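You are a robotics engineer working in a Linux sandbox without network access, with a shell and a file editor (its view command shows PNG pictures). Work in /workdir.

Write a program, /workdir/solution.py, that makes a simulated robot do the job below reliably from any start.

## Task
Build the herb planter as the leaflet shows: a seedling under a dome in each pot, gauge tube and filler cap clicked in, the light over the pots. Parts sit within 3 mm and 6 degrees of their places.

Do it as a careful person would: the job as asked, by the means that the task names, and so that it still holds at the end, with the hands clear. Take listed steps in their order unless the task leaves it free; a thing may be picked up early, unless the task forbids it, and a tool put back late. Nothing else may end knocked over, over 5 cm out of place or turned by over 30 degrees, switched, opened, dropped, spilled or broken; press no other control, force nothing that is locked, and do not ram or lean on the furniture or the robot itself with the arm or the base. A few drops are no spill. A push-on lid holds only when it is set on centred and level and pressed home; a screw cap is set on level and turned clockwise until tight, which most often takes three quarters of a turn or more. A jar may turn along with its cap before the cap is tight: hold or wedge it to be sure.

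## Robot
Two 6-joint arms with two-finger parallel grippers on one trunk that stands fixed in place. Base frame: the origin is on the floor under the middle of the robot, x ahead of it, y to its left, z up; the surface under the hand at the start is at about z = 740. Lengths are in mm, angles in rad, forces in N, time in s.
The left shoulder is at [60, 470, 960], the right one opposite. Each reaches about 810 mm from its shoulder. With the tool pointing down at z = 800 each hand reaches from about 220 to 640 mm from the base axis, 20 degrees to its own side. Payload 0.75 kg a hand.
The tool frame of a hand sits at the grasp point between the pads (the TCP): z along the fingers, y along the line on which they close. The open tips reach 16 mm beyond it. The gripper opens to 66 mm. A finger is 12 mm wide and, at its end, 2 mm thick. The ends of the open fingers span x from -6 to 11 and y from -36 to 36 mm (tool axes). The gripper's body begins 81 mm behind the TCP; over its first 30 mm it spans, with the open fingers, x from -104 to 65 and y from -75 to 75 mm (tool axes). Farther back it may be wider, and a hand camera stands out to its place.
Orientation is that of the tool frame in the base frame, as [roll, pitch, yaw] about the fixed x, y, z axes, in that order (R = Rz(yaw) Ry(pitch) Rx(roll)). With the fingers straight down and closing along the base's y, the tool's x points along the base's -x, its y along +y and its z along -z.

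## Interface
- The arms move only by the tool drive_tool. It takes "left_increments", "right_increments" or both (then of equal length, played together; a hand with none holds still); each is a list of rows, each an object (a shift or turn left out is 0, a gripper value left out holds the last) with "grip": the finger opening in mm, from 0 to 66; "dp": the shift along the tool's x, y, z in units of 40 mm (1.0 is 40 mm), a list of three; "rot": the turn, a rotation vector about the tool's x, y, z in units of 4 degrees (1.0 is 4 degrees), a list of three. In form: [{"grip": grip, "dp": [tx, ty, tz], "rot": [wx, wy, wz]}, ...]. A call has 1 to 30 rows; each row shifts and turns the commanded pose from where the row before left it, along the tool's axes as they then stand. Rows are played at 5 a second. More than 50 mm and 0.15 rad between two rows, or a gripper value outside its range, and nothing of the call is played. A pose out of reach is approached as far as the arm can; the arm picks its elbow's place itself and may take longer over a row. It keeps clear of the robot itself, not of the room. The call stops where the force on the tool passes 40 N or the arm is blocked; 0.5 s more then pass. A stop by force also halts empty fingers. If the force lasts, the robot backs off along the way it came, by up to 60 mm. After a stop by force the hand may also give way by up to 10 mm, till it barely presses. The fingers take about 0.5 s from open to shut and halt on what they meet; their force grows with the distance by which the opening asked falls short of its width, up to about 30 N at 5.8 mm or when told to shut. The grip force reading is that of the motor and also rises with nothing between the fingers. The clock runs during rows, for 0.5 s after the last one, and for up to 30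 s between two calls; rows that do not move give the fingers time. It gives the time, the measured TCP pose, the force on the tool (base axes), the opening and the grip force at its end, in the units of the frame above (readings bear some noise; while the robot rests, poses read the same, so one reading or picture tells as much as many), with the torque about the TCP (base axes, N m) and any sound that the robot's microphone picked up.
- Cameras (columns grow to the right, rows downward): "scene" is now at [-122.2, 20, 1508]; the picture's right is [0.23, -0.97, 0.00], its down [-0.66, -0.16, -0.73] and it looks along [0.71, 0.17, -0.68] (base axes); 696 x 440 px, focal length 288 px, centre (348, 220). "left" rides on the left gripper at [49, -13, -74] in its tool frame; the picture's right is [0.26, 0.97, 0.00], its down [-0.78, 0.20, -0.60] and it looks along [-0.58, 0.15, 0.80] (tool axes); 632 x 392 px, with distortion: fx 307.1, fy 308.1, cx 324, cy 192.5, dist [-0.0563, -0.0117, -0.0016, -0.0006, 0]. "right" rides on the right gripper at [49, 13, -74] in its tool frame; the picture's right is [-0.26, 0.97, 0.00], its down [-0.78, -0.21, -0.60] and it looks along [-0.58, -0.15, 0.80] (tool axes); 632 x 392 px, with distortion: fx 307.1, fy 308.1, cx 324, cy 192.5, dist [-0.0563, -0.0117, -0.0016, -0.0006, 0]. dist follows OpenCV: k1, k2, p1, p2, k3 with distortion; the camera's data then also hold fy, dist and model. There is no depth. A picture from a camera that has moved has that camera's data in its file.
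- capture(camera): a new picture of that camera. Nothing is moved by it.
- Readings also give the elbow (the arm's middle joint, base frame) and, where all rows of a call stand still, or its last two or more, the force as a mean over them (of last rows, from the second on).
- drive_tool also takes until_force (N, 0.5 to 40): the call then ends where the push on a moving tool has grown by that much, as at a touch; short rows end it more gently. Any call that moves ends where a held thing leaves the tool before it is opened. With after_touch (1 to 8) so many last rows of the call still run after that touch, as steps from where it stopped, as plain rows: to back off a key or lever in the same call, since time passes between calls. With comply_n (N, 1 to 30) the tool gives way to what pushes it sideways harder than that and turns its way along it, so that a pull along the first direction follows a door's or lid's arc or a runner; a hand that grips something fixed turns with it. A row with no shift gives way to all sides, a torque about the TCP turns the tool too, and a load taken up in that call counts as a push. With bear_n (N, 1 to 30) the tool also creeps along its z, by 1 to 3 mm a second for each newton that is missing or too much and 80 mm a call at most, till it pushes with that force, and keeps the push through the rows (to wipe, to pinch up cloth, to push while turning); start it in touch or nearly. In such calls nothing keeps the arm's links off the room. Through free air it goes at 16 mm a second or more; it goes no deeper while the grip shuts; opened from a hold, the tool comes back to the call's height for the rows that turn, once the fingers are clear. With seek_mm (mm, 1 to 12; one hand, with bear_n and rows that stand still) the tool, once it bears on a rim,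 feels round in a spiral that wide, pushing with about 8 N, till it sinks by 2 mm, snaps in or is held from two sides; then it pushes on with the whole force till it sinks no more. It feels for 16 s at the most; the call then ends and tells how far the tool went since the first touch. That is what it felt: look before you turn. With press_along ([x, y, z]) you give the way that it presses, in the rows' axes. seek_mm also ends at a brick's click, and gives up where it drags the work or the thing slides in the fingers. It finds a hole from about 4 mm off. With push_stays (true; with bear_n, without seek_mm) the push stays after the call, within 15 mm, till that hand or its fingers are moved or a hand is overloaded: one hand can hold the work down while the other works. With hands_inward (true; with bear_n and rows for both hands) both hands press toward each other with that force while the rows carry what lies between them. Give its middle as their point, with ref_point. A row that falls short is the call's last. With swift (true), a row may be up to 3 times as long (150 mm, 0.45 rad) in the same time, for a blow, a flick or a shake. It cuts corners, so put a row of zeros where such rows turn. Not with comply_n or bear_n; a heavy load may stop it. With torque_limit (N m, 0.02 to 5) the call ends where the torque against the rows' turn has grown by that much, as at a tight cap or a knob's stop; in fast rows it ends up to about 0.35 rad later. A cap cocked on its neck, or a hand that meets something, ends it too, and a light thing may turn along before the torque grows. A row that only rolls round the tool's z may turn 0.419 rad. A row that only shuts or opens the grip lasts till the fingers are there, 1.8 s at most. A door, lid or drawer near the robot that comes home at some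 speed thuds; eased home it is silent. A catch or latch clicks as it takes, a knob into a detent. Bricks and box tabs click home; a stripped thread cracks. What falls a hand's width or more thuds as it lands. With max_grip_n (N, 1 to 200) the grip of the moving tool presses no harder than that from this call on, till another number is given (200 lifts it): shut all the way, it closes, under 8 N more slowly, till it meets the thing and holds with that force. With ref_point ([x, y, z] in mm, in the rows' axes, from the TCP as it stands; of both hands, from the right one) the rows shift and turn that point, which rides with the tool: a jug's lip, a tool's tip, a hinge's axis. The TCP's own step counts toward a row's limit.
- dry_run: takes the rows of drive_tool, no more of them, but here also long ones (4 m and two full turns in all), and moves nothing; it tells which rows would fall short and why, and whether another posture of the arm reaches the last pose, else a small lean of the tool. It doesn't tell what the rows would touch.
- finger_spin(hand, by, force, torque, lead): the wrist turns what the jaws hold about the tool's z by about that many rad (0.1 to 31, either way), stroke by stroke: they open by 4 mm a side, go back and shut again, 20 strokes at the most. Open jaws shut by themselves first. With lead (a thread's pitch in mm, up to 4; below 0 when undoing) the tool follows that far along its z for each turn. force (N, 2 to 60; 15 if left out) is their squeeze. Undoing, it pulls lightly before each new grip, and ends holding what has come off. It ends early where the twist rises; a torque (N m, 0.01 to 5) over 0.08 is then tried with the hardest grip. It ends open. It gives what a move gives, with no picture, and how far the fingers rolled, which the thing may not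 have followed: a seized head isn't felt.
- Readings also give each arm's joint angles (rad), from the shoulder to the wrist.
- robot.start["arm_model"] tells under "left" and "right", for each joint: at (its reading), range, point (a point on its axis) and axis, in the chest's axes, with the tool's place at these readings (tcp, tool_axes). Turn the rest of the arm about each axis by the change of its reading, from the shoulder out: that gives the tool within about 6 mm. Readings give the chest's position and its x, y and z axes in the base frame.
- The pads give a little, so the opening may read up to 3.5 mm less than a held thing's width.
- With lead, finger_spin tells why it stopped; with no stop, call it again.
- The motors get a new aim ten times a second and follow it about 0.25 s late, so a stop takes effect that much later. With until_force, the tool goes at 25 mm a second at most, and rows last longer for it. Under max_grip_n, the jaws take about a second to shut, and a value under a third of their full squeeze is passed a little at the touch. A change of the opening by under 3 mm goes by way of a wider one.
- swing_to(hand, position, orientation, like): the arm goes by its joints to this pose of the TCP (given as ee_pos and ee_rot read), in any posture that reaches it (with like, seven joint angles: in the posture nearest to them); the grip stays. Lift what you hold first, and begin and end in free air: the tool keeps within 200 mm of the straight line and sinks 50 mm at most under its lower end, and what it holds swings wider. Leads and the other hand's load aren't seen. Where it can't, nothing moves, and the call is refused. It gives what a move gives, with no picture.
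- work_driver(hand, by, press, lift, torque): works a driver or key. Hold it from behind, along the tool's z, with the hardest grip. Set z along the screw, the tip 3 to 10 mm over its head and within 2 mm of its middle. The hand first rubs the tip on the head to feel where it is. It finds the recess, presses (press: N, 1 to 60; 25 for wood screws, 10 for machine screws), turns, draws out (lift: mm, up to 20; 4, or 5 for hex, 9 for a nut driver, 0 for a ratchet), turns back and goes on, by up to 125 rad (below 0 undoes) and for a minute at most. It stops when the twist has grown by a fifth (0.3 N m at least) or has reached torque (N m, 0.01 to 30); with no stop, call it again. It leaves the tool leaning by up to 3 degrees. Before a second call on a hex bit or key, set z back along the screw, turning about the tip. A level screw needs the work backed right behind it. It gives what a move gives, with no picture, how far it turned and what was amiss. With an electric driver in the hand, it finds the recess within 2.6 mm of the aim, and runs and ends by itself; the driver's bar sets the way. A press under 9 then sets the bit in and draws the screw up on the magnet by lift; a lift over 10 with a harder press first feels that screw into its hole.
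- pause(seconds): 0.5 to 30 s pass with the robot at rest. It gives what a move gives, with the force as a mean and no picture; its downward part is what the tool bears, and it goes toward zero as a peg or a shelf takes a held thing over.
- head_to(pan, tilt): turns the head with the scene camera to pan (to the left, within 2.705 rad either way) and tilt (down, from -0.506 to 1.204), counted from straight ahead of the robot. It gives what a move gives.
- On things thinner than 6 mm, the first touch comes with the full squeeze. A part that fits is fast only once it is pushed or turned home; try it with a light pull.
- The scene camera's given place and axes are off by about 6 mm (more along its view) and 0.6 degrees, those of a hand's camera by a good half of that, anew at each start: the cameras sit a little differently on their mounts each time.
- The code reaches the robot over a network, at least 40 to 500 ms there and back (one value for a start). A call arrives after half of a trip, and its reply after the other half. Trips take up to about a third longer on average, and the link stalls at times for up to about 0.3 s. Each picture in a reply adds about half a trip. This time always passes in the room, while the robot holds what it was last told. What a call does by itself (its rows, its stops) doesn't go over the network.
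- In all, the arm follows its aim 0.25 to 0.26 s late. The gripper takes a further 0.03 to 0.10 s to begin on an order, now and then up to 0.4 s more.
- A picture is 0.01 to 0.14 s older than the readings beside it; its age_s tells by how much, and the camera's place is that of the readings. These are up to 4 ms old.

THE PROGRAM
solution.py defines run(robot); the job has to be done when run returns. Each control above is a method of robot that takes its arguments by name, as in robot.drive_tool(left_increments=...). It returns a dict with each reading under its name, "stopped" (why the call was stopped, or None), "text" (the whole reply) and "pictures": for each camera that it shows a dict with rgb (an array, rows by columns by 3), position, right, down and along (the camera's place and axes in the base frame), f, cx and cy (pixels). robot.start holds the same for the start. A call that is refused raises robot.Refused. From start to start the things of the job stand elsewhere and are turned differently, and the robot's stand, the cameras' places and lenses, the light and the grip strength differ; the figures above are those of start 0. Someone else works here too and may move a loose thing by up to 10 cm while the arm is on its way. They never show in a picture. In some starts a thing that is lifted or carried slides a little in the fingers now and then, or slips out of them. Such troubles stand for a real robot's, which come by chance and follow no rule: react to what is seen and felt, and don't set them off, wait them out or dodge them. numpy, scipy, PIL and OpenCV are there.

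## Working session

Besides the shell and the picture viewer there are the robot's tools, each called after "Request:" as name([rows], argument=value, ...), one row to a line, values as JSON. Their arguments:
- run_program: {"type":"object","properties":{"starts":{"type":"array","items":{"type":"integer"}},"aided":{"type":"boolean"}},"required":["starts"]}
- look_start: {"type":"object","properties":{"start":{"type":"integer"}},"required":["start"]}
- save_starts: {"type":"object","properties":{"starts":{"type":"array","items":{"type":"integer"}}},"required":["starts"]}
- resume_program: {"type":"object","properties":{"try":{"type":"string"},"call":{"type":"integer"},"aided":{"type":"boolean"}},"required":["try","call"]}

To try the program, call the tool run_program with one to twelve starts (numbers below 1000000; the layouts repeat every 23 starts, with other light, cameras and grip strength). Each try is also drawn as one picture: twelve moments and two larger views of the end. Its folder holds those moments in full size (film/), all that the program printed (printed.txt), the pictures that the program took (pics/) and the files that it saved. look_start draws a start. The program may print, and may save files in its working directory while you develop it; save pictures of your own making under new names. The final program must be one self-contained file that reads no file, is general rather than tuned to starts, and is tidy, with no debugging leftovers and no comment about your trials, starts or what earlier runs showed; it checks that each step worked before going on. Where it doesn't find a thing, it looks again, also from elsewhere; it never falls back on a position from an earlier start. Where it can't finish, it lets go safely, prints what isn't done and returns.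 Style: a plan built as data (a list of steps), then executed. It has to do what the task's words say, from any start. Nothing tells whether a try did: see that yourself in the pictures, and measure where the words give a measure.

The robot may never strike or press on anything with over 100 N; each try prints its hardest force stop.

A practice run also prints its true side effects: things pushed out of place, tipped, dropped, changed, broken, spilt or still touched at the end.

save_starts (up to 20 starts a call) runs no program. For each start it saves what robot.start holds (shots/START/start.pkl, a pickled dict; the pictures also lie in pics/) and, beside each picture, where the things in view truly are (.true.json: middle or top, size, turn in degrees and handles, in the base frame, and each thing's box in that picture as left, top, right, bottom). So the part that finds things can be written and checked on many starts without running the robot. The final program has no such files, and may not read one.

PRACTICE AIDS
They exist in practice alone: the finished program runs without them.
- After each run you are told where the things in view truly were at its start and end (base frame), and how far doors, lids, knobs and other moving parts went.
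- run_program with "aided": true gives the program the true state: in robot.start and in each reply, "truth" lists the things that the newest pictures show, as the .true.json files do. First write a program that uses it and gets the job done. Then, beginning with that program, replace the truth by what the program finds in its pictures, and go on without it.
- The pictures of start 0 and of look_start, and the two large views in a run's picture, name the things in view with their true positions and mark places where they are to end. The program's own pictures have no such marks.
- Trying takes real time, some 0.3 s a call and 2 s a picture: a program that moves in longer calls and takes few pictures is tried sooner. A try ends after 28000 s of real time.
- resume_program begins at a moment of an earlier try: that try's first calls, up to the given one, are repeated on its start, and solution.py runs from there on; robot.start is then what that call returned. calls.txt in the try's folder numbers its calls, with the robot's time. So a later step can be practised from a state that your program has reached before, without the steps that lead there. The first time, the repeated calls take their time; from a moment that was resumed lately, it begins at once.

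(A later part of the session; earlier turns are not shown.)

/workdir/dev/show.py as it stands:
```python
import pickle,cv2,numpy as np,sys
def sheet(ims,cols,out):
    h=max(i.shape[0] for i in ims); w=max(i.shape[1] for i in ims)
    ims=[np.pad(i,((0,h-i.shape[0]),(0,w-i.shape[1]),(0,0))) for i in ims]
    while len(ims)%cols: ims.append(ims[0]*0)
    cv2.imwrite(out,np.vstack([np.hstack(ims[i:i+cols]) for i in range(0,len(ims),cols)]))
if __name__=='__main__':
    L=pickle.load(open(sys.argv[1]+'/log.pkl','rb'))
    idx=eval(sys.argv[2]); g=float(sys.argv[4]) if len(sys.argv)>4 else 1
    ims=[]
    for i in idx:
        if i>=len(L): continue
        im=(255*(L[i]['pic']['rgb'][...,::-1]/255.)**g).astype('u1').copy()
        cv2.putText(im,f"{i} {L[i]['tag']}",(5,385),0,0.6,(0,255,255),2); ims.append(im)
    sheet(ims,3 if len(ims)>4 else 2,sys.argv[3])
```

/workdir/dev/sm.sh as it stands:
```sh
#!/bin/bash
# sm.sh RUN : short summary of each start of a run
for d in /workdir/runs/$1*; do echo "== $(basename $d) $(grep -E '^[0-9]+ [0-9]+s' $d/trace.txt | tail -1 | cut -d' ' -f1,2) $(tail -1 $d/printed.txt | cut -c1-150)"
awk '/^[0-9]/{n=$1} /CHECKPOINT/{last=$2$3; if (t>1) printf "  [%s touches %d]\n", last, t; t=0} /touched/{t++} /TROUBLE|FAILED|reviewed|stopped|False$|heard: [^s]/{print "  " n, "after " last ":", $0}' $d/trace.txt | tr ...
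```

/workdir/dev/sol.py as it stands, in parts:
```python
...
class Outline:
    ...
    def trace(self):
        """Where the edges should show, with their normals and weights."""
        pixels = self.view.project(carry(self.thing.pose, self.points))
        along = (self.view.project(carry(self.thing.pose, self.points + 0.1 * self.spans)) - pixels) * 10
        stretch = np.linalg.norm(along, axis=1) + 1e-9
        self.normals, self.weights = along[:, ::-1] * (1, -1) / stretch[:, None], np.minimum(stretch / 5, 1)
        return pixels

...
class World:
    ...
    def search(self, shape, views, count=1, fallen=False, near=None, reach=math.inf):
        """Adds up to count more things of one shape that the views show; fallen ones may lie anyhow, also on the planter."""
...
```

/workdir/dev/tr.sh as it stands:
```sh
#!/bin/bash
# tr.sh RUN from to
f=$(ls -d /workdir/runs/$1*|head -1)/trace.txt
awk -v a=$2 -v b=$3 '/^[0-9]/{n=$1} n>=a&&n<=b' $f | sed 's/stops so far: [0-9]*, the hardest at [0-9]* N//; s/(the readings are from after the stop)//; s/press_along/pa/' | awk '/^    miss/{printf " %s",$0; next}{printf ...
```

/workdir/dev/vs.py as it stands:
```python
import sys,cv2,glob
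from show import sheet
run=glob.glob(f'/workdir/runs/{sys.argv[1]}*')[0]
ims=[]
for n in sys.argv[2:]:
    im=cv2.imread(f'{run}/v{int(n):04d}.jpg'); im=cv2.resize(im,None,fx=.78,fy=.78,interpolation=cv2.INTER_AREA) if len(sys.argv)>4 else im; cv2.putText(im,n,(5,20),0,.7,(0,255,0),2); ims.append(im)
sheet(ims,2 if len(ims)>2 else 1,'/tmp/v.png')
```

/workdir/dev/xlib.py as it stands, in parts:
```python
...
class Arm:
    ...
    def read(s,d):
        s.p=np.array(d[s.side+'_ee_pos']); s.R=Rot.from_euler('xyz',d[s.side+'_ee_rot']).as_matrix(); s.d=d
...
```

Request:
run_program(starts=[69,70,71,72,73,74,75,76,77,78,79,80])

```text
start 69: the program ran to its end; ended at 1272 s after 631 calls; force stops 0; side effects: none; picture: runs/034_start69/film.png
truly, at the start (base frame, mm): planter trough middle [522.0, -31.0, 770.0], turned -91.0 degrees; planter deck middle [480.0, 384.0, 763.0], turned 180.0 degrees; seedling pot middle [376.0, -125.0, 766.0], turned -120.0 degrees; basil seedling middle [608.0, -379.0, 780.0], turned -98.0 degrees; seedling dome middle [538.0, -281.0, 765.0], turned -110.0 degrees; seedling pot middle [752.0, -350.0, 766.0], turned -96.0 degrees; basil seedling middle [295.0, -207.0, 776.0], turned -163.0 degrees; seedling dome middle [522.0, -570.0, 761.0], turned 11.0 degrees; seedling pot middle [385.0, 115.0, 766.0], turned 65.0 degrees; basil seedling middle [407.0, -316.0, 780.0], turned 133.0 degrees; seedling dome middle [368.0, -250.0, 765.0], turned -9.0 degrees; seedling pot middle [618.0, -304.0, 770.0], turned 21.0 degrees; basil seedling middle [633.0, -111.0, 776.0], turned -130.0 degrees; seedling dome middle [426.0, -395.0, 765.0], turned -2.0 degrees; level float middle [568.0, -444.0, 788.0], turned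 -91.0 degrees; light post middle [604.0, 250.0, 809.0], turned -90.0 degrees
truly, at the end (base frame, mm): planter trough middle [341.0, -14.0, 770.0], turned -91.0 degrees; planter deck middle [341.0, -14.0, 812.0], turned -91.0 degrees; seedling pot middle [319.0, 22.0, 789.0], turned -71.0 degrees; basil seedling middle [320.0, 96.0, 802.0], turned -68.0 degrees; seedling dome middle [321.0, 95.0, 829.0], turned -39.0 degrees; seedling pot middle [317.0, -122.0, 789.0], turned -95.0 degrees; basil seedling middle [318.0, -49.0, 802.0], turned -164.0 degrees; seedling dome middle [319.0, 23.0, 829.0], turned 69.0 degrees; seedling pot middle [320.0, 95.0, 789.0], turned 58.0 degrees; basil seedling middle [318.0, 23.0, 802.0], turned -179.0 degrees; seedling dome middle [318.0, -50.0, 829.0], turned 5.0 degrees; seedling pot middle [318.0, -50.0, 789.0], turned 43.0 degrees; basil seedling middle [318.0, -122.0, 802.0], turned -145.0 degrees; seedling dome middle [317.0, -122.0, 829.0], turned 30.0 degrees; light post middle [379.0, -14.0, 870.0], turned 179.0 degrees; grow light middle [346.0, -14.0, 925.0], turned -91.0 degrees
undone [] cpu 154

start 70: the program ran to its end; ended at 1556 s after 739 calls; force stops 0; side effects: none; picture: runs/034_start70/film.png
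truly, at the start (base frame, mm): planter trough middle [508.0, 68.0, 770.0], turned -83.0 degrees; planter deck middle [567.0, 524.0, 765.0], turned -169.0 degrees; seedling pot middle [428.0, -346.0, 770.0], turned -107.0 degrees; basil seedling middle [386.0, -69.0, 776.0], turned -153.0 degrees; seedling dome middle [393.0, -217.0, 765.0], turned 134.0 degrees; seedling pot middle [445.0, -146.0, 770.0], turned -90.0 degrees; basil seedling middle [646.0, -5.0, 776.0], turned 132.0 degrees; seedling dome middle [530.0, -225.0, 765.0], turned 102.0 degrees; seedling pot middle [731.0, -292.0, 766.0], turned 22.0 degrees; basil seedling middle [758.0, -189.0, 776.0], turned 89.0 degrees; seedling dome middle [453.0, -474.0, 761.0], turned -55.0 degrees; seedling pot middle [368.0, 95.0, 766.0], turned 90.0 degrees; basil seedling middle [621.0, -347.0, 780.0], turned 80.0 degrees; seedling dome middle [605.0, -221.0, 765.0], turned -90.0 degrees; level float middle [565.0, -340.0, 788.0], turned -90.0 degrees; light post middle [603.0, 367.0, 809.0], turned -84.0 degrees
truly, at the end (base frame, mm): planter trough middle [327.0, 47.0, 770.0], turned -92.0 degrees; planter deck middle [327.0, 47.0, 812.0], turned -92.0 degrees; seedling pot middle [303.0, 12.0, 789.0], turned -79.0 degrees; basil seedling middle [307.0, 85.0, 802.0], turned -108.0 degrees; seedling dome middle [300.0, -61.0, 829.0], turned 163.0 degrees; seedling pot middle [306.0, 84.0, 789.0], turned -47.0 degrees; basil seedling middle [302.0, 11.0, 802.0], turned 171.0 degrees; seedling dome middle [307.0, 85.0, 829.0], turned 160.0 degrees; seedling pot middle [300.0, -61.0, 789.0], turned 21.0 degrees; basil seedling middle [301.0, -61.0, 802.0], turned -123.0 degrees; seedling dome middle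 [303.0, 12.0, 829.0], turned -28.0 degrees; seedling pot middle [308.0, 156.0, 789.0], turned 101.0 degrees; basil seedling middle [309.0, 155.0, 802.0], turned 105.0 degrees; seedling dome middle [308.0, 156.0, 829.0], turned -11.0 degrees; level float middle [360.0, -66.0, 790.0], turned -62.0 degrees; light post middle [365.0, 45.0, 870.0], turned 178.0 degrees
Trying again, since the trough has moved.
Trying again, since the trough has moved.
Trying again, since something is in the way of the right hand.
Trying again, since something is in the way of the right hand.
Trying again, since the seedling is not where it was.
undone [] cpu 212

start 71: the program ran to its end; ended at 1129 s after 496 calls; force stops 0; side effects: planter pot2 is still touched; picture: runs/034_start71/film.png
truly, at the start (base frame, mm): planter trough middle [450.0, 67.0, 770.0], turned -92.0 degrees; planter deck middle [444.0, 445.0, 763.0], turned -179.0 degrees; seedling pot middle [478.0, -243.0, 770.0], turned -99.0 degrees; basil seedling middle [335.0, -458.0, 776.0], turned 159.0 degrees; seedling dome middle [505.0, -451.0, 761.0], turned -37.0 degrees; seedling pot middle [272.0, -84.0, 766.0], turned 73.0 degrees; basil seedling middle [250.0, -474.0, 776.0], turned 134.0 degrees; seedling dome middle [584.0, 4.0, 761.0], turned -154.0 degrees; seedling pot middle [321.0, 54.0, 766.0], turned 149.0 degrees; basil seedling middle [573.0, -226.0, 780.0], turned -109.0 degrees; seedling dome middle [693.0, -455.0, 761.0], turned 29.0 degrees; seedling pot middle [588.0, 128.0, 766.0], turned 33.0 degrees; basil seedling middle [363.0, -295.0, 780.0], turned -141.0 degrees; seedling dome middle [341.0, -91.0, 761.0], turned -179.0 degrees; level float middle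 [515.0, -390.0, 788.0], turned -90.0 degrees; light post middle [571.0, 313.0, 809.0], turned -89.0 degrees
truly, at the end (base frame, mm): planter trough middle [389.0, 3.0, 770.0], turned -27.0 degrees; planter deck middle [388.0, 3.0, 812.0], turned -27.0 degrees; seedling pot middle [474.0, -67.0, 789.0], turned -65.0 degrees; basil seedling middle [386.0, -461.0, 776.0], turned 161.0 degrees; seedling dome middle [505.0, -451.0, 761.0], turned -37.0 degrees; seedling pot middle [172.0, -561.0, 980.0], turned 16.0 degrees; basil seedling middle [250.0, -474.0, 776.0], turned 134.0 degrees; seedling dome middle [584.0, 4.0, 761.0], turned -154.0 degrees; seedling pot middle [346.0, 0.0, 789.0], turned 147.0 degrees; basil seedling middle [474.0, -66.0, 802.0], turned -71.0 degrees; seedling dome middle [693.0, -455.0, 761.0], turned 29.0 degrees; seedling pot middle [282.0, 33.0, 789.0], turned -10.0 degrees; basil seedling middle [170.0, -560.0, 992.0], turned -155.0 degrees; seedling dome middle [341.0, -91.0, 761.0], turned -179.0 degrees; level float middle [506.0, -14.0, 790.0], turned -11.0 degrees; light post middle [571.0, 313.0, 809.0], turned -89.0 degrees
Trying again, since the seedling 3 is not in its seat.
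Trying again, since something is in the way of the right hand.
Trying again, since something is in the way of the right hand.
Trying again, since something is in the way of the right hand.
Trying again, since something is in the way of the right hand.
Trying again, since the seedling is not where it was.
Trying again, since something is in the way of the right hand.
Trying again, since something is in the way of the right hand.
Trying again, since something is in the way of the right hand.
Trying again, since something is in the way of the right hand.
Trying again, since something is in the way of the right hand.
Trying again, since the seedling is not where it was.
FAILED seedling 3
undone ['seedling 1', 'seedling 2', 'seedling 3', 'dome 1', 'dome 2', 'dome 3', 'dome 4', 'post', 'lamp'] cpu 191

start 72: the program ran to its end; ended at 1505 s after 715 calls; force stops 0; side effects: none; picture: runs/034_start72/film.png
truly, at the start (base frame, mm): planter trough middle [457.0, -35.0, 770.0], turned -93.0 degrees; planter deck middle [535.0, 432.0, 763.0], turned 170.0 degrees; seedling pot middle [322.0, -75.0, 766.0], turned -122.0 degrees; basil seedling middle [525.0, -317.0, 780.0], turned 35.0 degrees; seedling dome middle [331.0, -157.0, 761.0], turned 134.0 degrees; seedling pot middle [519.0, -245.0, 770.0], turned 177.0 degrees; basil seedling middle [618.0, -555.0, 776.0], turned 73.0 degrees; seedling dome middle [600.0, -236.0, 765.0], turned 145.0 degrees; seedling pot middle [617.0, -123.0, 766.0], turned 28.0 degrees; basil seedling middle [476.0, -374.0, 780.0], turned -90.0 degrees; seedling dome middle [728.0, -397.0, 761.0], turned -113.0 degrees; seedling pot middle [411.0, -245.0, 770.0], turned 68.0 degrees; basil seedling middle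 [447.0, -509.0, 776.0], turned -95.0 degrees; seedling dome middle [680.0, -295.0, 761.0], turned 125.0 degrees; level float middle [565.0, -440.0, 788.0], turned -90.0 degrees; light post middle [633.0, 278.0, 809.0], turned -100.0 degrees
truly, at the end (base frame, mm): planter trough middle [395.0, 3.0, 770.0], turned -33.0 degrees; planter deck middle [395.0, 3.0, 812.0], turned -33.0 degrees; seedling pot middle [292.0, 42.0, 789.0], turned -82.0 degrees; basil seedling middle [474.0, -73.0, 802.0], turned 75.0 degrees; seedling dome middle [474.0, -73.0, 829.0], turned 160.0 degrees; seedling pot middle [474.0, -74.0, 789.0], turned -150.0 degrees; basil seedling middle [293.0, 43.0, 802.0], turned 153.0 degrees; seedling dome middle [292.0, 43.0, 829.0], turned -162.0 degrees; seedling pot middle [353.0, 3.0, 789.0], turned 37.0 degrees; basil seedling middle [414.0, -35.0, 802.0], turned -36.0 degrees; seedling dome middle [353.0, 4.0, 829.0], turned -103.0 degrees; seedling pot middle [413.0, -35.0, 789.0], turned 94.0 degrees; basil seedling middle [352.0, 4.0, 802.0], turned -47.0 degrees; seedling dome middle [413.0, -34.0, 829.0], turned 151.0 degrees; light post middle [416.0, 35.0, 870.0], turned 57.0 degrees; grow light middle [398.0, 7.0, 925.0], turned -33.0 degrees
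Trying again, since the trough has moved.
Trying again, since the trough has moved.
Trying again, since the post slipped out.
Trying again, since no grasp takes the post to its seat.
Trying again, since no grasp takes the post to its seat.
undone [] cpu 197

start 73: the program ran to its end; ended at 1250 s after 518 calls; force stops 0; side effects: none; picture: runs/034_start73/film.png
truly, at the start (base frame, mm): planter trough middle [495.0, 36.0, 770.0], turned -93.0 degrees; planter deck middle [459.0, 460.0, 765.0], turned -2.0 degrees; seedling pot middle [345.0, -98.0, 766.0], turned -55.0 degrees; basil seedling middle [577.0, -461.0, 776.0], turned -44.0 degrees; seedling dome middle [426.0, -343.0, 765.0], turned -154.0 degrees; seedling pot middle [572.0, -294.0, 770.0], turned 1.0 degrees; basil seedling middle [383.0, -506.0, 776.0], turned 111.0 degrees; seedling dome middle [361.0, -25.0, 761.0], turned 88.0 degrees; seedling pot middle [300.0, -179.0, 766.0], turned -4.0 degrees; basil seedling middle [608.0, -44.0, 776.0], turned 13.0 degrees; seedling dome middle [500.0, -338.0, 765.0], turned 69.0 degrees; seedling pot middle [446.0, -266.0, 770.0], turned -21.0 degrees; basil seedling middle [740.0, -431.0, 776.0], turned -55.0 degrees; seedling dome middle [783.0, -356.0, 761.0], turned -155.0 degrees; level float middle [565.0, -390.0, 788.0], turned -90.0 degrees; light post middle [612.0, 283.0, 809.0], turned -93.0 degrees
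truly, at the end (base frame, mm): planter trough middle [335.0, 9.0, 770.0], turned -90.0 degrees; planter deck middle [336.0, 9.0, 812.0], turned -90.0 degrees; seedling pot middle [314.0, -28.0, 789.0], turned -45.0 degrees; basil seedling middle [314.0, 116.0, 802.0], turned -17.0 degrees; seedling dome middle [426.0, -343.0, 765.0], turned -154.0 degrees; seedling pot middle [314.0, 116.0, 789.0], turned 64.0 degrees; basil seedling middle [358.0, -31.0, 826.0], turned 61.0 degrees; seedling dome middle [511.0, -201.0, 765.0], turned 18.0 degrees; seedling pot middle [360.0, -44.0, 826.0], turned -5.0 degrees; basil seedling middle [608.0, -44.0, 776.0], turned 13.0 degrees; seedling dome middle [500.0, -338.0, 765.0], turned 69.0 degrees; seedling pot middle [314.0, -100.0, 789.0], turned -6.0 degrees; basil seedling middle [740.0, -431.0, 776.0], turned -55.0 degrees; seedling dome middle [783.0, -356.0, 761.0], turned -155.0 degrees; light post middle [612.0, 283.0, 809.0], turned -93.0 degrees; grow light middle [445.0, 290.0, 757.0], turned -3.0 degrees
Trying again, since the seedling 2 is not in its seat.
The seedling is nowhere to be seen.
FAILED seedling 2
undone ['gauge tube', 'seedling 2', 'seedling 3', 'seedling 4', 'dome 1', 'dome 2', 'dome 3', 'dome 4', 'post', 'lamp'] cpu 162

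start 74: the program ran to its end; ended at 1428 s after 573 calls; force stops 0; side effects: none; picture: runs/034_start74/film.png
truly, at the start (base frame, mm): planter trough middle [414.0, 31.0, 770.0], turned -88.0 degrees; planter deck middle [510.0, 461.0, 765.0], turned 153.0 degrees; seedling pot middle [315.0, -196.0, 770.0], turned -90.0 degrees; basil seedling middle [271.0, 5.0, 776.0], turned -160.0 degrees; seedling dome middle [329.0, -346.0, 765.0], turned 44.0 degrees; seedling pot middle [459.0, -482.0, 766.0], turned -140.0 degrees; basil seedling middle [424.0, -348.0, 780.0], turned -177.0 degrees; seedling dome middle [522.0, -190.0, 765.0], turned 103.0 degrees; seedling pot middle [648.0, -383.0, 766.0], turned -142.0 degrees; basil seedling middle [317.0, -448.0, 776.0], turned -173.0 degrees; seedling dome middle [555.0, -261.0, 765.0], turned -98.0 degrees; seedling pot middle [550.0, 54.0, 766.0], turned -154.0 degrees; basil seedling middle [388.0, -230.0, 780.0], turned 102.0 degrees; seedling dome middle [552.0, -48.0, 761.0], turned 67.0 degrees; level float middle [515.0, -390.0, 788.0], turned -90.0 degrees; light post middle [547.0, 279.0, 809.0], turned -90.0 degrees
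truly, at the end (base frame, mm): planter trough middle [388.0, 16.0, 770.0], turned -60.0 degrees; planter deck middle [388.0, 16.0, 812.0], turned -60.0 degrees; seedling pot middle [386.0, -27.0, 789.0], turned -101.0 degrees; basil seedling middle [314.0, 99.0, 802.0], turned -125.0 degrees; seedling dome middle [386.0, -27.0, 829.0], turned 28.0 degrees; seedling pot middle [350.0, 36.0, 789.0], turned -53.0 degrees; basil seedling middle [386.0, -27.0, 802.0], turned 172.0 degrees; seedling dome middle [351.0, 36.0, 829.0], turned 135.0 degrees; seedling pot middle [315.0, 99.0, 789.0], turned -80.0 degrees; basil seedling middle [423.0, -89.0, 802.0], turned -152.0 degrees; seedling dome middle [313.0, 95.0, 832.0], turned -25.0 degrees; seedling pot middle [423.0, -89.0, 789.0], turned -140.0 degrees; basil seedling middle [351.0, 36.0, 802.0], turned 138.0 degrees; seedling dome middle [552.0, -48.0, 761.0], turned 67.0 degrees; level float middle [477.0, -62.0, 790.0], turned -43.0 degrees; light post middle [546.0, 279.0, 809.0], turned -90.0 degrees
Trying again, since no grasp takes the dome 4 to its seat.
Trying again, since no grasp takes the dome 4 to its seat.
Trying again, since no grasp takes the dome 4 to its seat.
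Trying again, since no grasp takes the dome 4 to its seat.
Trying again, since no grasp takes the dome 4 to its seat.
Trying again, since no grasp takes the dome 4 to its seat.
Trying again, since no grasp takes the dome 4 to its seat.
Trying again, since no grasp takes the dome 4 to its seat.
Trying again, since no grasp takes the dome 4 to its seat.
Trying again, since no grasp takes the dome 4 to its seat.
Trying again, since no grasp takes the dome 4 to its seat.
Trying again, since no grasp takes the dome 4 to its seat.
FAILED dome 4
undone ['dome 4', 'post', 'lamp'] cpu 216

start 75: the program ran to its end; ended at 1478 s after 689 calls; force stops 0; side effects: none; picture: runs/034_start75/film.png
truly, at the start (base frame, mm): planter trough middle [512.0, 18.0, 770.0], turned -90.0 degrees; planter deck middle [483.0, 443.0, 763.0], turned -179.0 degrees; seedling pot middle [530.0, -516.0, 766.0], turned -1.0 degrees; basil seedling middle [329.0, -368.0, 780.0], turned 122.0 degrees; seedling dome middle [736.0, -266.0, 761.0], turned -4.0 degrees; seedling pot middle [381.0, -138.0, 766.0], turned -99.0 degrees; basil seedling middle [567.0, -240.0, 780.0], turned 99.0 degrees; seedling dome middle [620.0, -102.0, 761.0], turned 2.0 degrees; seedling pot middle [476.0, -191.0, 770.0], turned -171.0 degrees; basil seedling middle [617.0, -1.0, 776.0], turned 28.0 degrees; seedling dome middle [575.0, -308.0, 765.0], turned 61.0 degrees; seedling pot middle [339.0, -24.0, 766.0], turned -51.0 degrees; basil seedling middle [376.0, -499.0, 776.0], turned 6.0 degrees; seedling dome middle [463.0, -459.0, 761.0], turned -19.0 degrees; level float middle [553.0, -386.0, 788.0], turned -89.0 degrees; light post middle [610.0, 312.0, 809.0], turned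 -89.0 degrees
truly, at the end (base frame, mm): planter trough middle [342.0, -2.0, 770.0], turned -91.0 degrees; planter deck middle [341.0, -2.0, 812.0], turned -91.0 degrees; seedling pot middle [318.0, -109.0, 789.0], turned 22.0 degrees; basil seedling middle [340.0, -221.0, 780.0], turned 156.0 degrees; seedling dome middle [736.0, -266.0, 761.0], turned -4.0 degrees; seedling pot middle [321.0, 107.0, 789.0], turned -46.0 degrees; basil seedling middle [321.0, 107.0, 802.0], turned -170.0 degrees; seedling dome middle [620.0, -102.0, 761.0], turned 2.0 degrees; seedling pot middle [320.0, 34.0, 789.0], turned -120.0 degrees; basil seedling middle [617.0, -1.0, 776.0], turned 28.0 degrees; seedling dome middle [574.0, -308.0, 765.0], turned 61.0 degrees; seedling pot middle [319.0, -38.0, 789.0], turned -53.0 degrees; basil seedling middle [477.0, -113.0, 755.0], turned -179.0 degrees; seedling dome middle [463.0, -459.0, 761.0], turned -19.0 degrees; light post middle [610.0, 312.0, 809.0], turned -89.0 degrees; grow light middle [443.0, 309.0, 757.0], turned 1.0 degrees
Trying again, since the pot has moved.
Trying again, since the seedling 1 is not in its seat.
Trying again, since something is in the way of the right hand.
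Trying again, since the seedling is not where it was.
Trying again, since something is in the way of the right hand.
Trying again, since the seedling is not where it was.
Trying again, since something is in the way of the right hand.
Trying again, since something is in the way of the right hand.
Trying again, since something is in the way of the right hand.
Trying again, since something is in the way of the right hand.
Trying again, since something is in the way of the right hand.
Trying again, since something is in the way of the right hand.
Trying again, since something is in the way of the right hand.
FAILED seedling 1
undone ['seedling 1', 'seedling 2', 'seedling 3', 'dome 1', 'dome 2', 'dome 3', 'dome 4', 'post', 'lamp'] cpu 171

start 76: the program ran to its end; ended at 897 s after 384 calls; force stops 0; side effects: planter pot1 is still touched; picture: runs/034_start76/film.png
truly, at the start (base frame, mm): planter trough middle [416.0, 97.0, 770.0], turned -34.0 degrees; planter deck middle [476.0, 457.0, 763.0], turned 174.0 degrees; seedling pot middle [305.0, -94.0, 766.0], turned 111.0 degrees; basil seedling middle [354.0, -179.0, 780.0], turned -97.0 degrees; seedling dome middle [463.0, -320.0, 765.0], turned -154.0 degrees; seedling pot middle [530.0, -284.0, 770.0], turned -91.0 degrees; basil seedling middle [452.0, -509.0, 776.0], turned 120.0 degrees; seedling dome middle [516.0, -462.0, 761.0], turned 83.0 degrees; seedling pot middle [475.0, -196.0, 770.0], turned -90.0 degrees; basil seedling middle [450.0, -75.0, 776.0], turned 83.0 degrees; seedling dome middle [700.0, -301.0, 761.0], turned -70.0 degrees; seedling pot middle [556.0, -138.0, 766.0], turned -134.0 degrees; basil seedling middle [393.0, -274.0, 780.0], turned 30.0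 degrees; seedling dome middle [663.0, -460.0, 761.0], turned -152.0 degrees; level float middle [515.0, -390.0, 788.0], turned -90.0 degrees; light post middle [588.0, 312.0, 809.0], turned -96.0 degrees
truly, at the end (base frame, mm): planter trough middle [399.0, -8.0, 770.0], turned -30.0 degrees; planter deck middle [399.0, -8.0, 812.0], turned -30.0 degrees; seedling pot middle [165.0, -561.0, 978.0], turned 44.0 degrees; basil seedling middle [354.0, -179.0, 780.0], turned -97.0 degrees; seedling dome middle [463.0, -320.0, 765.0], turned -154.0 degrees; seedling pot middle [419.0, -45.0, 789.0], turned -47.0 degrees; basil seedling middle [451.0, -509.0, 776.0], turned 119.0 degrees; seedling dome middle [516.0, -462.0, 761.0], turned 83.0 degrees; seedling pot middle [294.0, 27.0, 789.0], turned -69.0 degrees; basil seedling middle [308.0, -247.0, 780.0], turned 130.0 degrees; seedling dome middle [700.0, -301.0, 761.0], turned -70.0 degrees; seedling pot middle [357.0, -9.0, 789.0], turned -72.0 degrees; basil seedling middle [164.0, -559.0, 990.0], turned -25.0 degrees; seedling dome middle [663.0, -460.0, 761.0], turned -152.0 degrees; light post middle [588.0, 312.0, 809.0], turned -96.0 degrees; grow light middle [422.0, 327.0, 757.0], turned -6.0 degrees
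Trying again, since the seedling 4 is not in its seat.
Trying again, since something is in the way of the right hand.
Trying again, since something is in the way of the right hand.
Trying again, since something is in the way of the right hand.
Trying again, since something is in the way of the right hand.
Trying again, since something is in the way of the right hand.
Trying again, since something is in the way of the right hand.
Trying again, since something is in the way of the right hand.
Trying again, since something is in the way of the right hand.
Trying again, since something is in the way of the right hand.
Trying again, since something is in the way of the right hand.
Trying again, since something is in the way of the right hand.
FAILED seedling 4
undone ['seedling 2', 'seedling 3', 'seedling 4', 'dome 1', 'dome 2', 'dome 3', 'dome 4', 'post', 'lamp'] cpu 122

start 77: the program ran to its end; ended at 1359 s after 633 calls; force stops 0; side effects: none; picture: runs/034_start77/film.png
truly, at the start (base frame, mm): planter trough middle [497.0, 89.0, 770.0], turned -93.0 degrees; planter deck middle [467.0, 490.0, 763.0], turned 177.0 degrees; seedling pot middle [714.0, -275.0, 766.0], turned -84.0 degrees; basil seedling middle [543.0, -278.0, 780.0], turned -116.0 degrees; seedling dome middle [440.0, -241.0, 765.0], turned -162.0 degrees; seedling pot middle [328.0, -439.0, 766.0], turned -142.0 degrees; basil seedling middle [721.0, -341.0, 776.0], turned -90.0 degrees; seedling dome middle [416.0, -423.0, 761.0], turned -150.0 degrees; seedling pot middle [501.0, -394.0, 766.0], turned 145.0 degrees; basil seedling middle [576.0, -471.0, 776.0], turned 108.0 degrees; seedling dome middle [347.0, -11.0, 761.0], turned -114.0 degrees; seedling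 pot middle [353.0, 86.0, 766.0], turned -133.0 degrees; basil seedling middle [449.0, -172.0, 780.0], turned -103.0 degrees; seedling dome middle [636.0, 20.0, 761.0], turned 20.0 degrees; level float middle [565.0, -340.0, 788.0], turned -90.0 degrees; light post middle [585.0, 350.0, 809.0], turned -93.0 degrees
truly, at the end (base frame, mm): planter trough middle [341.0, 60.0, 770.0], turned -91.0 degrees; planter deck middle [340.0, 60.0, 812.0], turned -91.0 degrees; seedling pot middle [316.0, -49.0, 789.0], turned -87.0 degrees; basil seedling middle [318.0, 25.0, 802.0], turned -63.0 degrees; seedling dome middle [320.0, 169.0, 829.0], turned -178.0 degrees; seedling pot middle [318.0, 25.0, 789.0], turned -145.0 degrees; basil seedling middle [319.0, 168.0, 802.0], turned -31.0 degrees; seedling dome middle [318.0, 25.0, 829.0], turned -150.0 degrees; seedling pot middle [319.0, 97.0, 789.0], turned 162.0 degrees; basil seedling middle [319.0, 97.0, 802.0], turned 137.0 degrees; seedling dome middle [319.0, 97.0, 829.0], turned 145.0 degrees; seedling pot middle [320.0, 169.0, 789.0], turned -135.0 degrees; basil seedling middle [315.0, -48.0, 802.0], turned -78.0 degrees; seedling dome middle [316.0, -49.0, 829.0], turned 44.0 degrees; level float middle [376.0, -53.0, 790.0], turned -1.0 degrees; light post middle [379.0, 59.0, 870.0], turned 179.0 degrees
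undone [] cpu 170

start 78: the program ran to its end; ended at 1331 s after 646 calls; force stops 0; side effects: none; picture: runs/034_start78/film.png
truly, at the start (base frame, mm): planter trough middle [492.0, 88.0, 770.0], turned -94.0 degrees; planter deck middle [501.0, 515.0, 765.0], turned 26.0 degrees; seedling pot middle [344.0, -81.0, 766.0], turned 78.0 degrees; basil seedling middle [338.0, -304.0, 780.0], turned 158.0 degrees; seedling dome middle [424.0, -450.0, 761.0], turned 78.0 degrees; seedling pot middle [760.0, -321.0, 766.0], turned 99.0 degrees; basil seedling middle [612.0, -87.0, 776.0], turned 167.0 degrees; seedling dome middle [475.0, -195.0, 765.0], turned -81.0 degrees; seedling pot middle [334.0, 152.0, 766.0], turned 13.0 degrees; basil seedling middle [359.0, -9.0, 776.0], turned 147.0 degrees; seedling dome middle [541.0, -284.0, 765.0], turned -68.0 degrees; seedling pot middle [519.0, -412.0, 766.0], turned 86.0 degrees; basil seedling middle [574.0, -183.0, 780.0], turned -139.0 degrees; seedling dome middle [297.0, -199.0, 761.0], turned 177.0 degrees; level float middle [565.0, -340.0, 788.0], turned -90.0 degrees; light post middle [598.0, 336.0, 809.0], turned -85.0 degrees
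truly, at the end (base frame, mm): planter trough middle [337.0, 57.0, 770.0], turned -92.0 degrees; planter deck middle [337.0, 58.0, 812.0], turned -92.0 degrees; seedling pot middle [314.0, 22.0, 789.0], turned 88.0 degrees; basil seedling middle [313.0, 22.0, 802.0], turned 154.0 degrees; seedling dome middle [314.0, 22.0, 829.0], turned 62.0 degrees; seedling pot middle [312.0, -50.0, 789.0], turned 96.0 degrees; basil seedling middle [311.0, -50.0, 802.0], turned 149.0 degrees; seedling dome middle [316.0, 94.0, 829.0], turned -97.0 degrees; seedling pot middle [318.0, 166.0, 789.0], turned 13.0 degrees; basil seedling middle [317.0, 95.0, 802.0], turned 100.0 degrees; seedling dome middle [318.0, 166.0, 829.0], turned -69.0 degrees; seedling pot middle [316.0, 94.0, 789.0], turned 113.0 degrees; basil seedling middle [317.0, 166.0, 802.0], turned -65.0 degrees; seedling dome middle [312.0, -49.0, 829.0], turned -175.0 degrees; level float middle [371.0, -56.0, 790.0], turned -62.0 degrees; light post middle [376.0, 57.0, 870.0], turned 178.0 degrees
undone [] cpu 199

start 79: the program ran to its end; ended at 1615 s after 718 calls; force stops 0; side effects: none; picture: runs/034_start79/film.png
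truly, at the start (base frame, mm): planter trough middle [502.0, -29.0, 770.0], turned -87.0 degrees; planter deck middle [486.0, 434.0, 765.0], turned -180.0 degrees; seedling pot middle [328.0, -531.0, 766.0], turned -173.0 degrees; basil seedling middle [562.0, -506.0, 776.0], turned -175.0 degrees; seedling dome middle [334.0, 20.0, 761.0], turned 173.0 degrees; seedling pot middle [375.0, -247.0, 770.0], turned -54.0 degrees; basil seedling middle [611.0, -385.0, 780.0], turned 126.0 degrees; seedling dome middle [445.0, -321.0, 765.0], turned -90.0 degrees; seedling pot middle [631.0, -157.0, 766.0], turned -107.0 degrees; basil seedling middle [515.0, -436.0, 780.0], turned -24.0 degrees; seedling dome middle [502.0, -326.0, 765.0], turned 5.0 degrees; seedling pot middle [365.0, -150.0, 766.0], turned 119.0 degrees; basil seedling middle [402.0, -520.0, 776.0], turned 119.0 degrees; seedling dome middle [551.0, -240.0, 765.0], turned 18.0 degrees; level float middle [565.0, -440.0, 788.0], turned -90.0 degrees; light post middle [651.0, 258.0, 809.0], turned -90.0 degrees
truly, at the end (base frame, mm): planter trough middle [340.0, -38.0, 770.0], turned -91.0 degrees; planter deck middle [340.0, -38.0, 812.0], turned -91.0 degrees; seedling pot middle [318.0, -1.0, 789.0], turned -156.0 degrees; basil seedling middle [320.0, 71.0, 782.0], turned -114.0 degrees; seedling dome middle [322.0, 293.0, 761.0], turned -136.0 degrees; seedling pot middle [318.0, -1.0, 803.0], turned -89.0 degrees; basil seedling middle [319.0, 0.0, 815.0], turned 170.0 degrees; seedling dome middle [445.0, -321.0, 765.0], turned -90.0 degrees; seedling pot middle [316.0, -146.0, 789.0], turned -124.0 degrees; basil seedling middle [474.0, -128.0, 776.0], turned 25.0 degrees; seedling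 dome middle [502.0, -326.0, 765.0], turned 5.0 degrees; seedling pot middle [317.0, -74.0, 789.0], turned 118.0 degrees; basil seedling middle [351.0, -263.0, 780.0], turned 139.0 degrees; seedling dome middle [551.0, -240.0, 765.0], turned 18.0 degrees; level float middle [375.0, -150.0, 790.0], turned -60.0 degrees; light post middle [651.0, 258.0, 809.0], turned -90.0 degrees
Trying again, since the trough has moved.
Trying again, since the trough has moved.
Trying again, since the seedling 1 is not in its seat.
Trying again, since something is in the way of the right hand.
Trying again, since something is in the way of the right hand.
Trying again, since something is in the way of the right hand.
Trying again, since something is in the way of the right hand.
Trying again, since something is in the way of the right hand.
Trying again, since something is in the way of the right hand.
Trying again, since something is in the way of the right hand.
Trying again, since something is in the way of the right hand.
Trying again, since something is in the way of the right hand.
Trying again, since something is in the way of the right hand.
Trying again, since something is in the way of the right hand.
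Trying again, since something is in the way of the right hand.
FAILED seedling 2
undone ['seedling 2', 'seedling 3', 'dome 1', 'dome 2', 'dome 3', 'dome 4', 'post', 'lamp'] cpu 161

start 80: the program ran to its end; ended at 1327 s after 638 calls; force stops 0; side effects: none; picture: runs/034_start80/film.png
truly, at the start (base frame, mm): planter trough middle [455.0, 75.0, 770.0], turned -90.0 degrees; planter deck middle [417.0, 535.0, 764.0], turned 37.0 degrees; seedling pot middle [318.0, -265.0, 770.0], turned -102.0 degrees; basil seedling middle [337.0, -435.0, 776.0], turned 7.0 degrees; seedling dome middle [329.0, -8.0, 761.0], turned 34.0 degrees; seedling pot middle [467.0, -271.0, 770.0], turned 70.0 degrees; basil seedling middle [766.0, -353.0, 776.0], turned 38.0 degrees; seedling dome middle [348.0, 70.0, 761.0], turned 48.0 degrees; seedling pot middle [489.0, -186.0, 770.0], turned 49.0 degrees; basil seedling middle [394.0, -440.0, 776.0], turned 65.0 degrees; seedling dome middle [464.0, -451.0, 761.0], turned -14.0 degrees; seedling pot middle [347.0, -155.0, 770.0], turned 77.0 degrees; basil seedling middle [700.0, -286.0, 776.0], turned -176.0 degrees; seedling dome middle [558.0, 0.0, 761.0], turned -3.0 degrees; level float middle [515.0, -340.0, 788.0], turned -90.0 degrees; light post middle [560.0, 315.0, 809.0], turned -90.0 degrees
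truly, at the end (base frame, mm): planter trough middle [348.0, 59.0, 770.0], turned -61.0 degrees; planter deck middle [348.0, 59.0, 812.0], turned -60.0 degrees; seedling pot middle [383.0, -46.0, 789.0], turned -77.0 degrees; basil seedling middle [347.0, 18.0, 802.0], turned -12.0 degrees; seedling dome middle [312.0, 80.0, 829.0], turned 79.0 degrees; seedling pot middle [312.0, 80.0, 789.0], turned 68.0 degrees; basil seedling middle [382.0, -46.0, 802.0], turned 108.0 degrees; seedling dome middle [275.0, 144.0, 829.0], turned 3.0 degrees; seedling pot middle [276.0, 143.0, 789.0], turned 119.0 degrees; basil seedling middle [312.0, 80.0, 802.0], turned 47.0 degrees; seedling dome middle [347.0, 18.0, 829.0], turned 74.0 degrees; seedling pot middle [347.0, 17.0, 789.0], turned 108.0 degrees; basil seedling middle [276.0, 143.0, 802.0], turned -117.0 degrees; seedling dome middle [383.0, -46.0, 829.0], turned 24.0 degrees; level float middle [436.0, -20.0, 790.0], turned -46.0 degrees; light post middle [382.0, 79.0, 870.0], turned -150.0 degrees
undone [] cpu 184
```

```bash
cd /workdir/dev; ./sm.sh 034 170 | awk '/^==/{c=0} c++<6'; n=$(awk '/^[0-9]/{n=$1} /TROUBLE/{print n; exit}' ../runs/034_start76/trace.txt); ./tr.sh 034_start76 $((n-24)) $((n-5)) 200
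```

```text
== 034_start69 631 1272s undone [] cpu 154
== 034_start70 739 1556s undone [] cpu 212
 89 after survey42: TROUBLE the trough has moved
 93 after survey42: TROUBLE the trough has moved
 175 after float167: TROUBLE something is in the way of the right hand
 185 after float167: TROUBLE something is in the way of the right hand
 465 after seedling3: TROUBLE the seedling is not where it was
== 034_start71 496 1129s undone ['seedling 1', 'seedling 2', 'seedling 3', 'dome 1', 'dome 2', 'dome 3', 'dome 4', 'post', 'lamp'] cpu 191
 [float159 touches 2]
 410 after seedling4: verdict seedling 3 rating 0.27 False
 416 after seedling4: verdict seedling 3 rating 0.02 False
 416 after seedling4: TROUBLE the seedling 3 is not in its seat
 422 after seedling4: verdict seedling 2 rating 0.53 False
== 034_start72 715 1505s undone [] cpu 197
 80 after survey42: TROUBLE the trough has moved
 101 after survey42: TROUBLE the trough has moved
 [dome1 touches 2]
 623 after dome2: 623 1283s l 21 [583.6 207.4 969.8] F [ 3.4 -1. 2. ] gap 0.0 16.4 stopped in row 10 (left hand): the held thing left the tool; the commanded pose is now 
 623 after dome2: TROUBLE the post slipped out
== 034_start73 518 1250s undone ['gauge tube', 'seedling 2', 'seedling 3', 'seedling 4', 'dome 1', 'dome 2', 'dome 3', 'dome 4', 'post', 'lamp'] cpu 162
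 382 after seedling1: verdict seedling 2 rating 0.10 False
 383 after seedling1: 383 897s r 23 [ 166.5 -553.1 1018. ] F [ 2.3 -1. 0.9] gap 42.2 0.1 heard: pop
 389 after seedling1: verdict seedling 2 rating 0.38 False
 389 after seedling1: TROUBLE the seedling 2 is not in its seat
 395 after seedling1: verdict seedling 2 rating 0.37 False
== 034_start74 573 1428s undone ['dome 4', 'post', 'lamp'] cpu 216
 482 after dome3: TROUBLE no grasp takes the dome 4 to its seat
 490 after dome3: verdict dome 4 rating 0.50 False
 490 after dome3: reviewed; lost [] missing [] not upright []
 490 after dome3: TROUBLE no grasp takes the dome 4 to its seat
 498 after dome3: verdict dome 4 rating 0.49 False
== 034_start75 689 1478s undone ['seedling 1', 'seedling 2', 'seedling 3', 'dome 1', 'dome 2', 'dome 3', 'dome 4', 'post', 'lamp'] cpu 171
 308 after pot3: TROUBLE the pot has moved
 365 after pot4: verdict seedling 1 rating 0.40 False
 372 after pot4: verdict seedling 1 rating 0.44 False
 372 after pot4: TROUBLE the seedling 1 is not in its seat
 378 after pot4: verdict seedling 1 rating 0.40 False
== 034_start76 384 896s undone ['seedling 2', 'seedling 3', 'seedling 4', 'dome 1', 'dome 2', 'dome 3', 'dome 4', 'post', 'lamp'] cpu 122
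 338 after pot2: verdict seedling 4 rating 0.18 False
 344 after pot2: verdict seedling 4 rating 0.16 False
 344 after pot2: TROUBLE the seedling 4 is not in its seat
 350 after pot2: reviewed; lost [] missing [] not upright []
 351 after pot2: TROUBLE something is in the way of the right hand
== 034_start77 633 1359s undone [] cpu 170
 127 after site_trough101: verdict deck rating 1.01 False
== 034_start78 646 1331s undone [] cpu 199
== 034_start79 718 1615s undone ['seedling 2', 'seedling 3', 'dome 1', 'dome 2', 'dome 3', 'dome 4', 'post', 'lamp'] cpu 161
 86 after survey42: TROUBLE the trough has moved
 91 after survey42: TROUBLE the trough has moved
 373 after pot4: verdict seedling 1 rating 0.19 False
 380 after pot4: verdict seedling 1 rating 0.46 False
 380 after pot4: TROUBLE the seedling 1 is not in its seat
== 034_start80 638 1326s undone [] cpu 184

320 746s r 5 [ 393.1 -274.1 806.6] F [0.1 0.2 2.7] gap 47.7 0.0 
 lowered [-1.2 0.1 -0.1]
321 747s r 3 [ 391.9 -274.9 804.9] F [0.1 0.1 3.1] gap 30.2 30.8 
322 750s r 9 [ 393.1 -274.6 829. ] F [ 1.1 0.1 -4.4] gap 30.2 31.0 
323 754s r 14 [448.2 -54.1 902.3] F [-1. -0.2 1.2] gap 30.2 30.7 
324 capture right
 load seedling step [-0. -1.4 -0. ] [ 2.4 0. -0.7] doubt [0.4 0.6 1. ] [0.6 0.3 0.6] rating 0.78 seen 55 vs truth 
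 refit deck step [ 0. 0. -0.2] [-0.1 0.4 0. ] doubt [0.1 0.1 0.1] [0.1 0.2 0.3] rating 0.96 seen 145 vs truth 
325 758s r 7 [481.8 -82.3 889.7] F [-0.1 1.2 3.4] gap 30.2 31.2 
326 760s r 7 [482.2 -82.4 884.7] F [0.5 0.6 1. ] gap 30.2 31.3 miss [-0.3 -1.6 -3.2] [-0.3 0.2 0. ]
327 capture right
 load seedling step [-0.1 -0.5 0. ] [ 2.1 0. -0.6] doubt [0.4 0.9 1. ] [0.7 0.3 0.6] rating 0.66 seen 54 vs truth 
 refit deck step [ 0. 0. -0.1] [-0.1 0.2 0. ] doubt [0.1 0.1 0.1] [0.1 0.2 0.2] rating 0.91 seen 134 vs truth 
328 763s r 7 [481.6 -82. 877.1] F [3.8 3.3 1.3] gap 30.2 30.6 miss [-0.7 -1.1 -4.9] [-0.3 0.3 0.2]
329 765s r 7 [482.1 -81.1 881.1] F [2.9 3.8 0.2] gap 30.2 31.0 miss [ 0.4 0.3 -0.4] [ 0. -0.2 -0.3]
330 767s r 5 [481.4 -80.3 877.1] F [1. 1.4 2.1] gap 30.2 31.1 
 lowered [-0.4 1.3 6.7]
331 769s r 7 [482.1 -81. 859.3] F [-3.1 -3.2 0.8] gap 30.2 30.9 
 lowered [ 0.1 0.4 -0.4]
332 771s r 5 [482.7 -80.6 849.6] F [-0.1 -0.1 2.3] gap 30.2 31.0 
 lowered [0.6 0.8 0.6]
333 773s r 6 [480.3 -83.5 833.7] F [-7.6 -6.7 -0.4] gap 30.2 31.5 
 lowered [-2.3 -2.9 -3.3]
334 780s r 3 [480.4 -83.4 834. ] F [ 1.8 1.1 -0.3] gap 38.2 0.1 
335 783s r 11 [483.1 -80.6 868.3] F [ 1.3 0.8 -4.8] gap 38.4 0.0 
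336 784s r 0 {'position': [483.1, -80.6, 883.3], 'orientation': [3.11, 0.11, -2.35]} [480. -83.3 872.5] F [-6.7 -6.9 -1.2] gap 38.4 0.0 
337 786s r 6 [459.9 -99.9 884.9] F [ 7.9 7.5 -0.5] gap 38.4 0.0 
338 capture right
 refit deck step [ 0. 0. -0.6] [-0.5 -0.8 0. ] doubt [0.1 0.1 0.2] [0.2 0.3 0.3] rating 0.77 seen 132 vs truth 
 fit_seated seedling step [-0.8 1.7 -0. ] [0.8 0.2 0.6] doubt [1.7 2.1 2. ] [1.6 1.7 2.2] rating 0.18 seen 45 vs truth 
 verdict seedling 4 rating 0.18 False
339 792s r 14 [374.7 -39.9 947.9] F [ 4. 9.2 -0.4] gap 38.7 0.2 
```

```bash
cd /workdir/dev; cat > rel.py <<'E'
import glob,re,sys
for d in sorted(sum((glob.glob(f'/workdir/runs/{a}*') for a in sys.argv[2:]),[])):
    L=open(d+'/trace.txt').read().split('\n'); out=[]; on=False
    for i,l in enumerate(L):
        if ' route ' in l: on=f'{sys.argv[1]} True' in l; tilt=l.split('tilt ')[1].split()[0]; held=None; z=None
        if not on: continue
        m=re.search(r'gap (\S+) (\S+)',l)
        if 'lowered' in l or 'rested' in l: z=l.split('[')[1].strip(' ]').split()
        if m and float(m[2])>12 and held is None: held=float(m[1])
        if m and held and float(m[1])>held+2.5: out.append(f't{tilt} z{z[2] if z else None} {held}>{m[1]}'); on=False
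    print(d.split('/')[-1],' | '.join(out))
E
python rel.py seedling 033 034; python vs.py 034_start76 327 338
```

```text
033_start46 t24 z-0.5 30.2>40.3 | t8 z2.4 30.2>40.3 | t0 z-0.9 30.2>40.3 | t0 z-1.1 30.2>40.3
033_start48 t8 z-3.4 30.2>40.2 | t8 z0.5 30.4>40.4 | t8 z-0.6 30.2>40.2 | t8 z-0.6 30.4>40.4 | t8 z3.3 30.4>40.4 | t10 z-0.3 30.5>40.6
033_start55 t32 z-4.7 30.4>37.6 | t16 z0.3 30.4>40.7 | t0 z-0.1 30.4>40.3 | t32 z0.5 30.8>39.9
033_start60 t24 z0.4 30.6>40.6 | t16 z-0.5 30.7>39.4 | t8 z-0.5 30.7>40.6 | t0 z-0.7 30.6>40.3
033_start61 
033_start62 t39 z0.4 30.3>40.1 | t24 z-1.2 30.3>39.4 | t16 z-0.1 30.3>40.1 | t45 z-1.4 30.4>39.6
033_start63 t16 z1.6 30.8>40.8 | t8 z-0. 30.4>40.4 | t0 z0.8 30.4>40.4 | t0 z-1.2 30.4>40.4
033_start64 t24 z0.7 30.5>40.5 | t16 z-1.5 30.2>40.2 | t0 z2.1 30.5>40.5 | t45 z0.5 30.2>40.2
033_start65 
033_start66 
033_start67 t16 z-0.5 30.6>40.6 | t8 z4.8 30.2>40.2 | t0 z-0.1 30.6>40.6 | t0 z2.8 30.4>40.0
033_start68 t16 z5.8 30.4>40.5 | t0 z-3.5 30.4>40.5 | t0 z2.3 30.8>40.6 | t32 z-1. 30.8>40.8
034_start69 t24 z-0.5 30.4>40.5 | t8 z1.6 30.4>42.4 | t0 z-0.7 30.4>42.4 | t32 z0.3 30.7>42.6
034_start70 t32 z0.5 30.3>42.1 | t16 z2.3 30.4>42.4 | t0 z-2. 30.3>42.3 | t56 z-0.1 30.4>42.4
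034_start71 t8 z1.9 30.4>42.3 | t8 z-3.5 30.4>38.5
034_start72 t8 z5.9 30.5>42.5 | t8 z0.4 30.5>42.5 | t8 z0.4 30.7>42.7 | t8 z0.1 30.7>42.5
034_start73 t24 z3.1 30.3>42.2 | t8 z0.5 30.3>38.1
034_start74 t0 z0.3 30.6>42.7 | t8 z0.7 30.4>42.5 | t8 z-2.6 30.1>42.5 | t0 z0.3 30.6>42.7
034_start75 t24 z-3.3 30.4>37.6 | t24 z0.3 30.4>42.5 | t24 z-0.4 30.4>42.5 | t45 z-0.3 30.4>42.5 | t24 z-1.8 30.4>42.3 | t24 z-2.4 30.4>42.5 | t24 z0. 30.4>42.5 | t24 z0.8 30.4>42.5 | t24 z2.2 30.4>42.5 | t24 z0.5 30.4>42.5
034_start76 t8 z-3.3 30.2>38.2
034_start77 t39 z-1.1 30.0>39.1 | t24 z0.2 30.0>42.2 | t8 z-1.7 30.0>42.2 | t0 z0.7 30.0>42.2
034_start78 t32 z2.1 30.5>42.4 | t16 z0.6 30.8>39.7 | t8 z-0.1 30.5>42.7 | t32 z0.1 30.8>42.7
034_start79 t16 z-1.8 30.1>36.8 | t16 z-0.6 30.4>42.3 | t0 z0.2 30.4>42.3 | t0 z0.5 30.4>42.3 | t0 z-0.3 30.1>42.3 | t0 z-0. 30.1>42.3 | t0 z1.5 30.1>42.3 | t0 z-0.5 30.1>42.3 | t0 z-0.7 30.1>42.3 | t0 z0.2 30.1>42.3 | t0 z0.1 30.1>42.3 | t0 z-0.5 30.1>42.3 | t0 z0.7 30.1>42.3 | t0 z1.5 30.1>42.3
034_start80 t32 z-0.3 30.3>39.3 | t16 z0. 30.3>42.3 | t8 z2. 30.6>42.6 | t39 z-1.8 30.6>39.6
```

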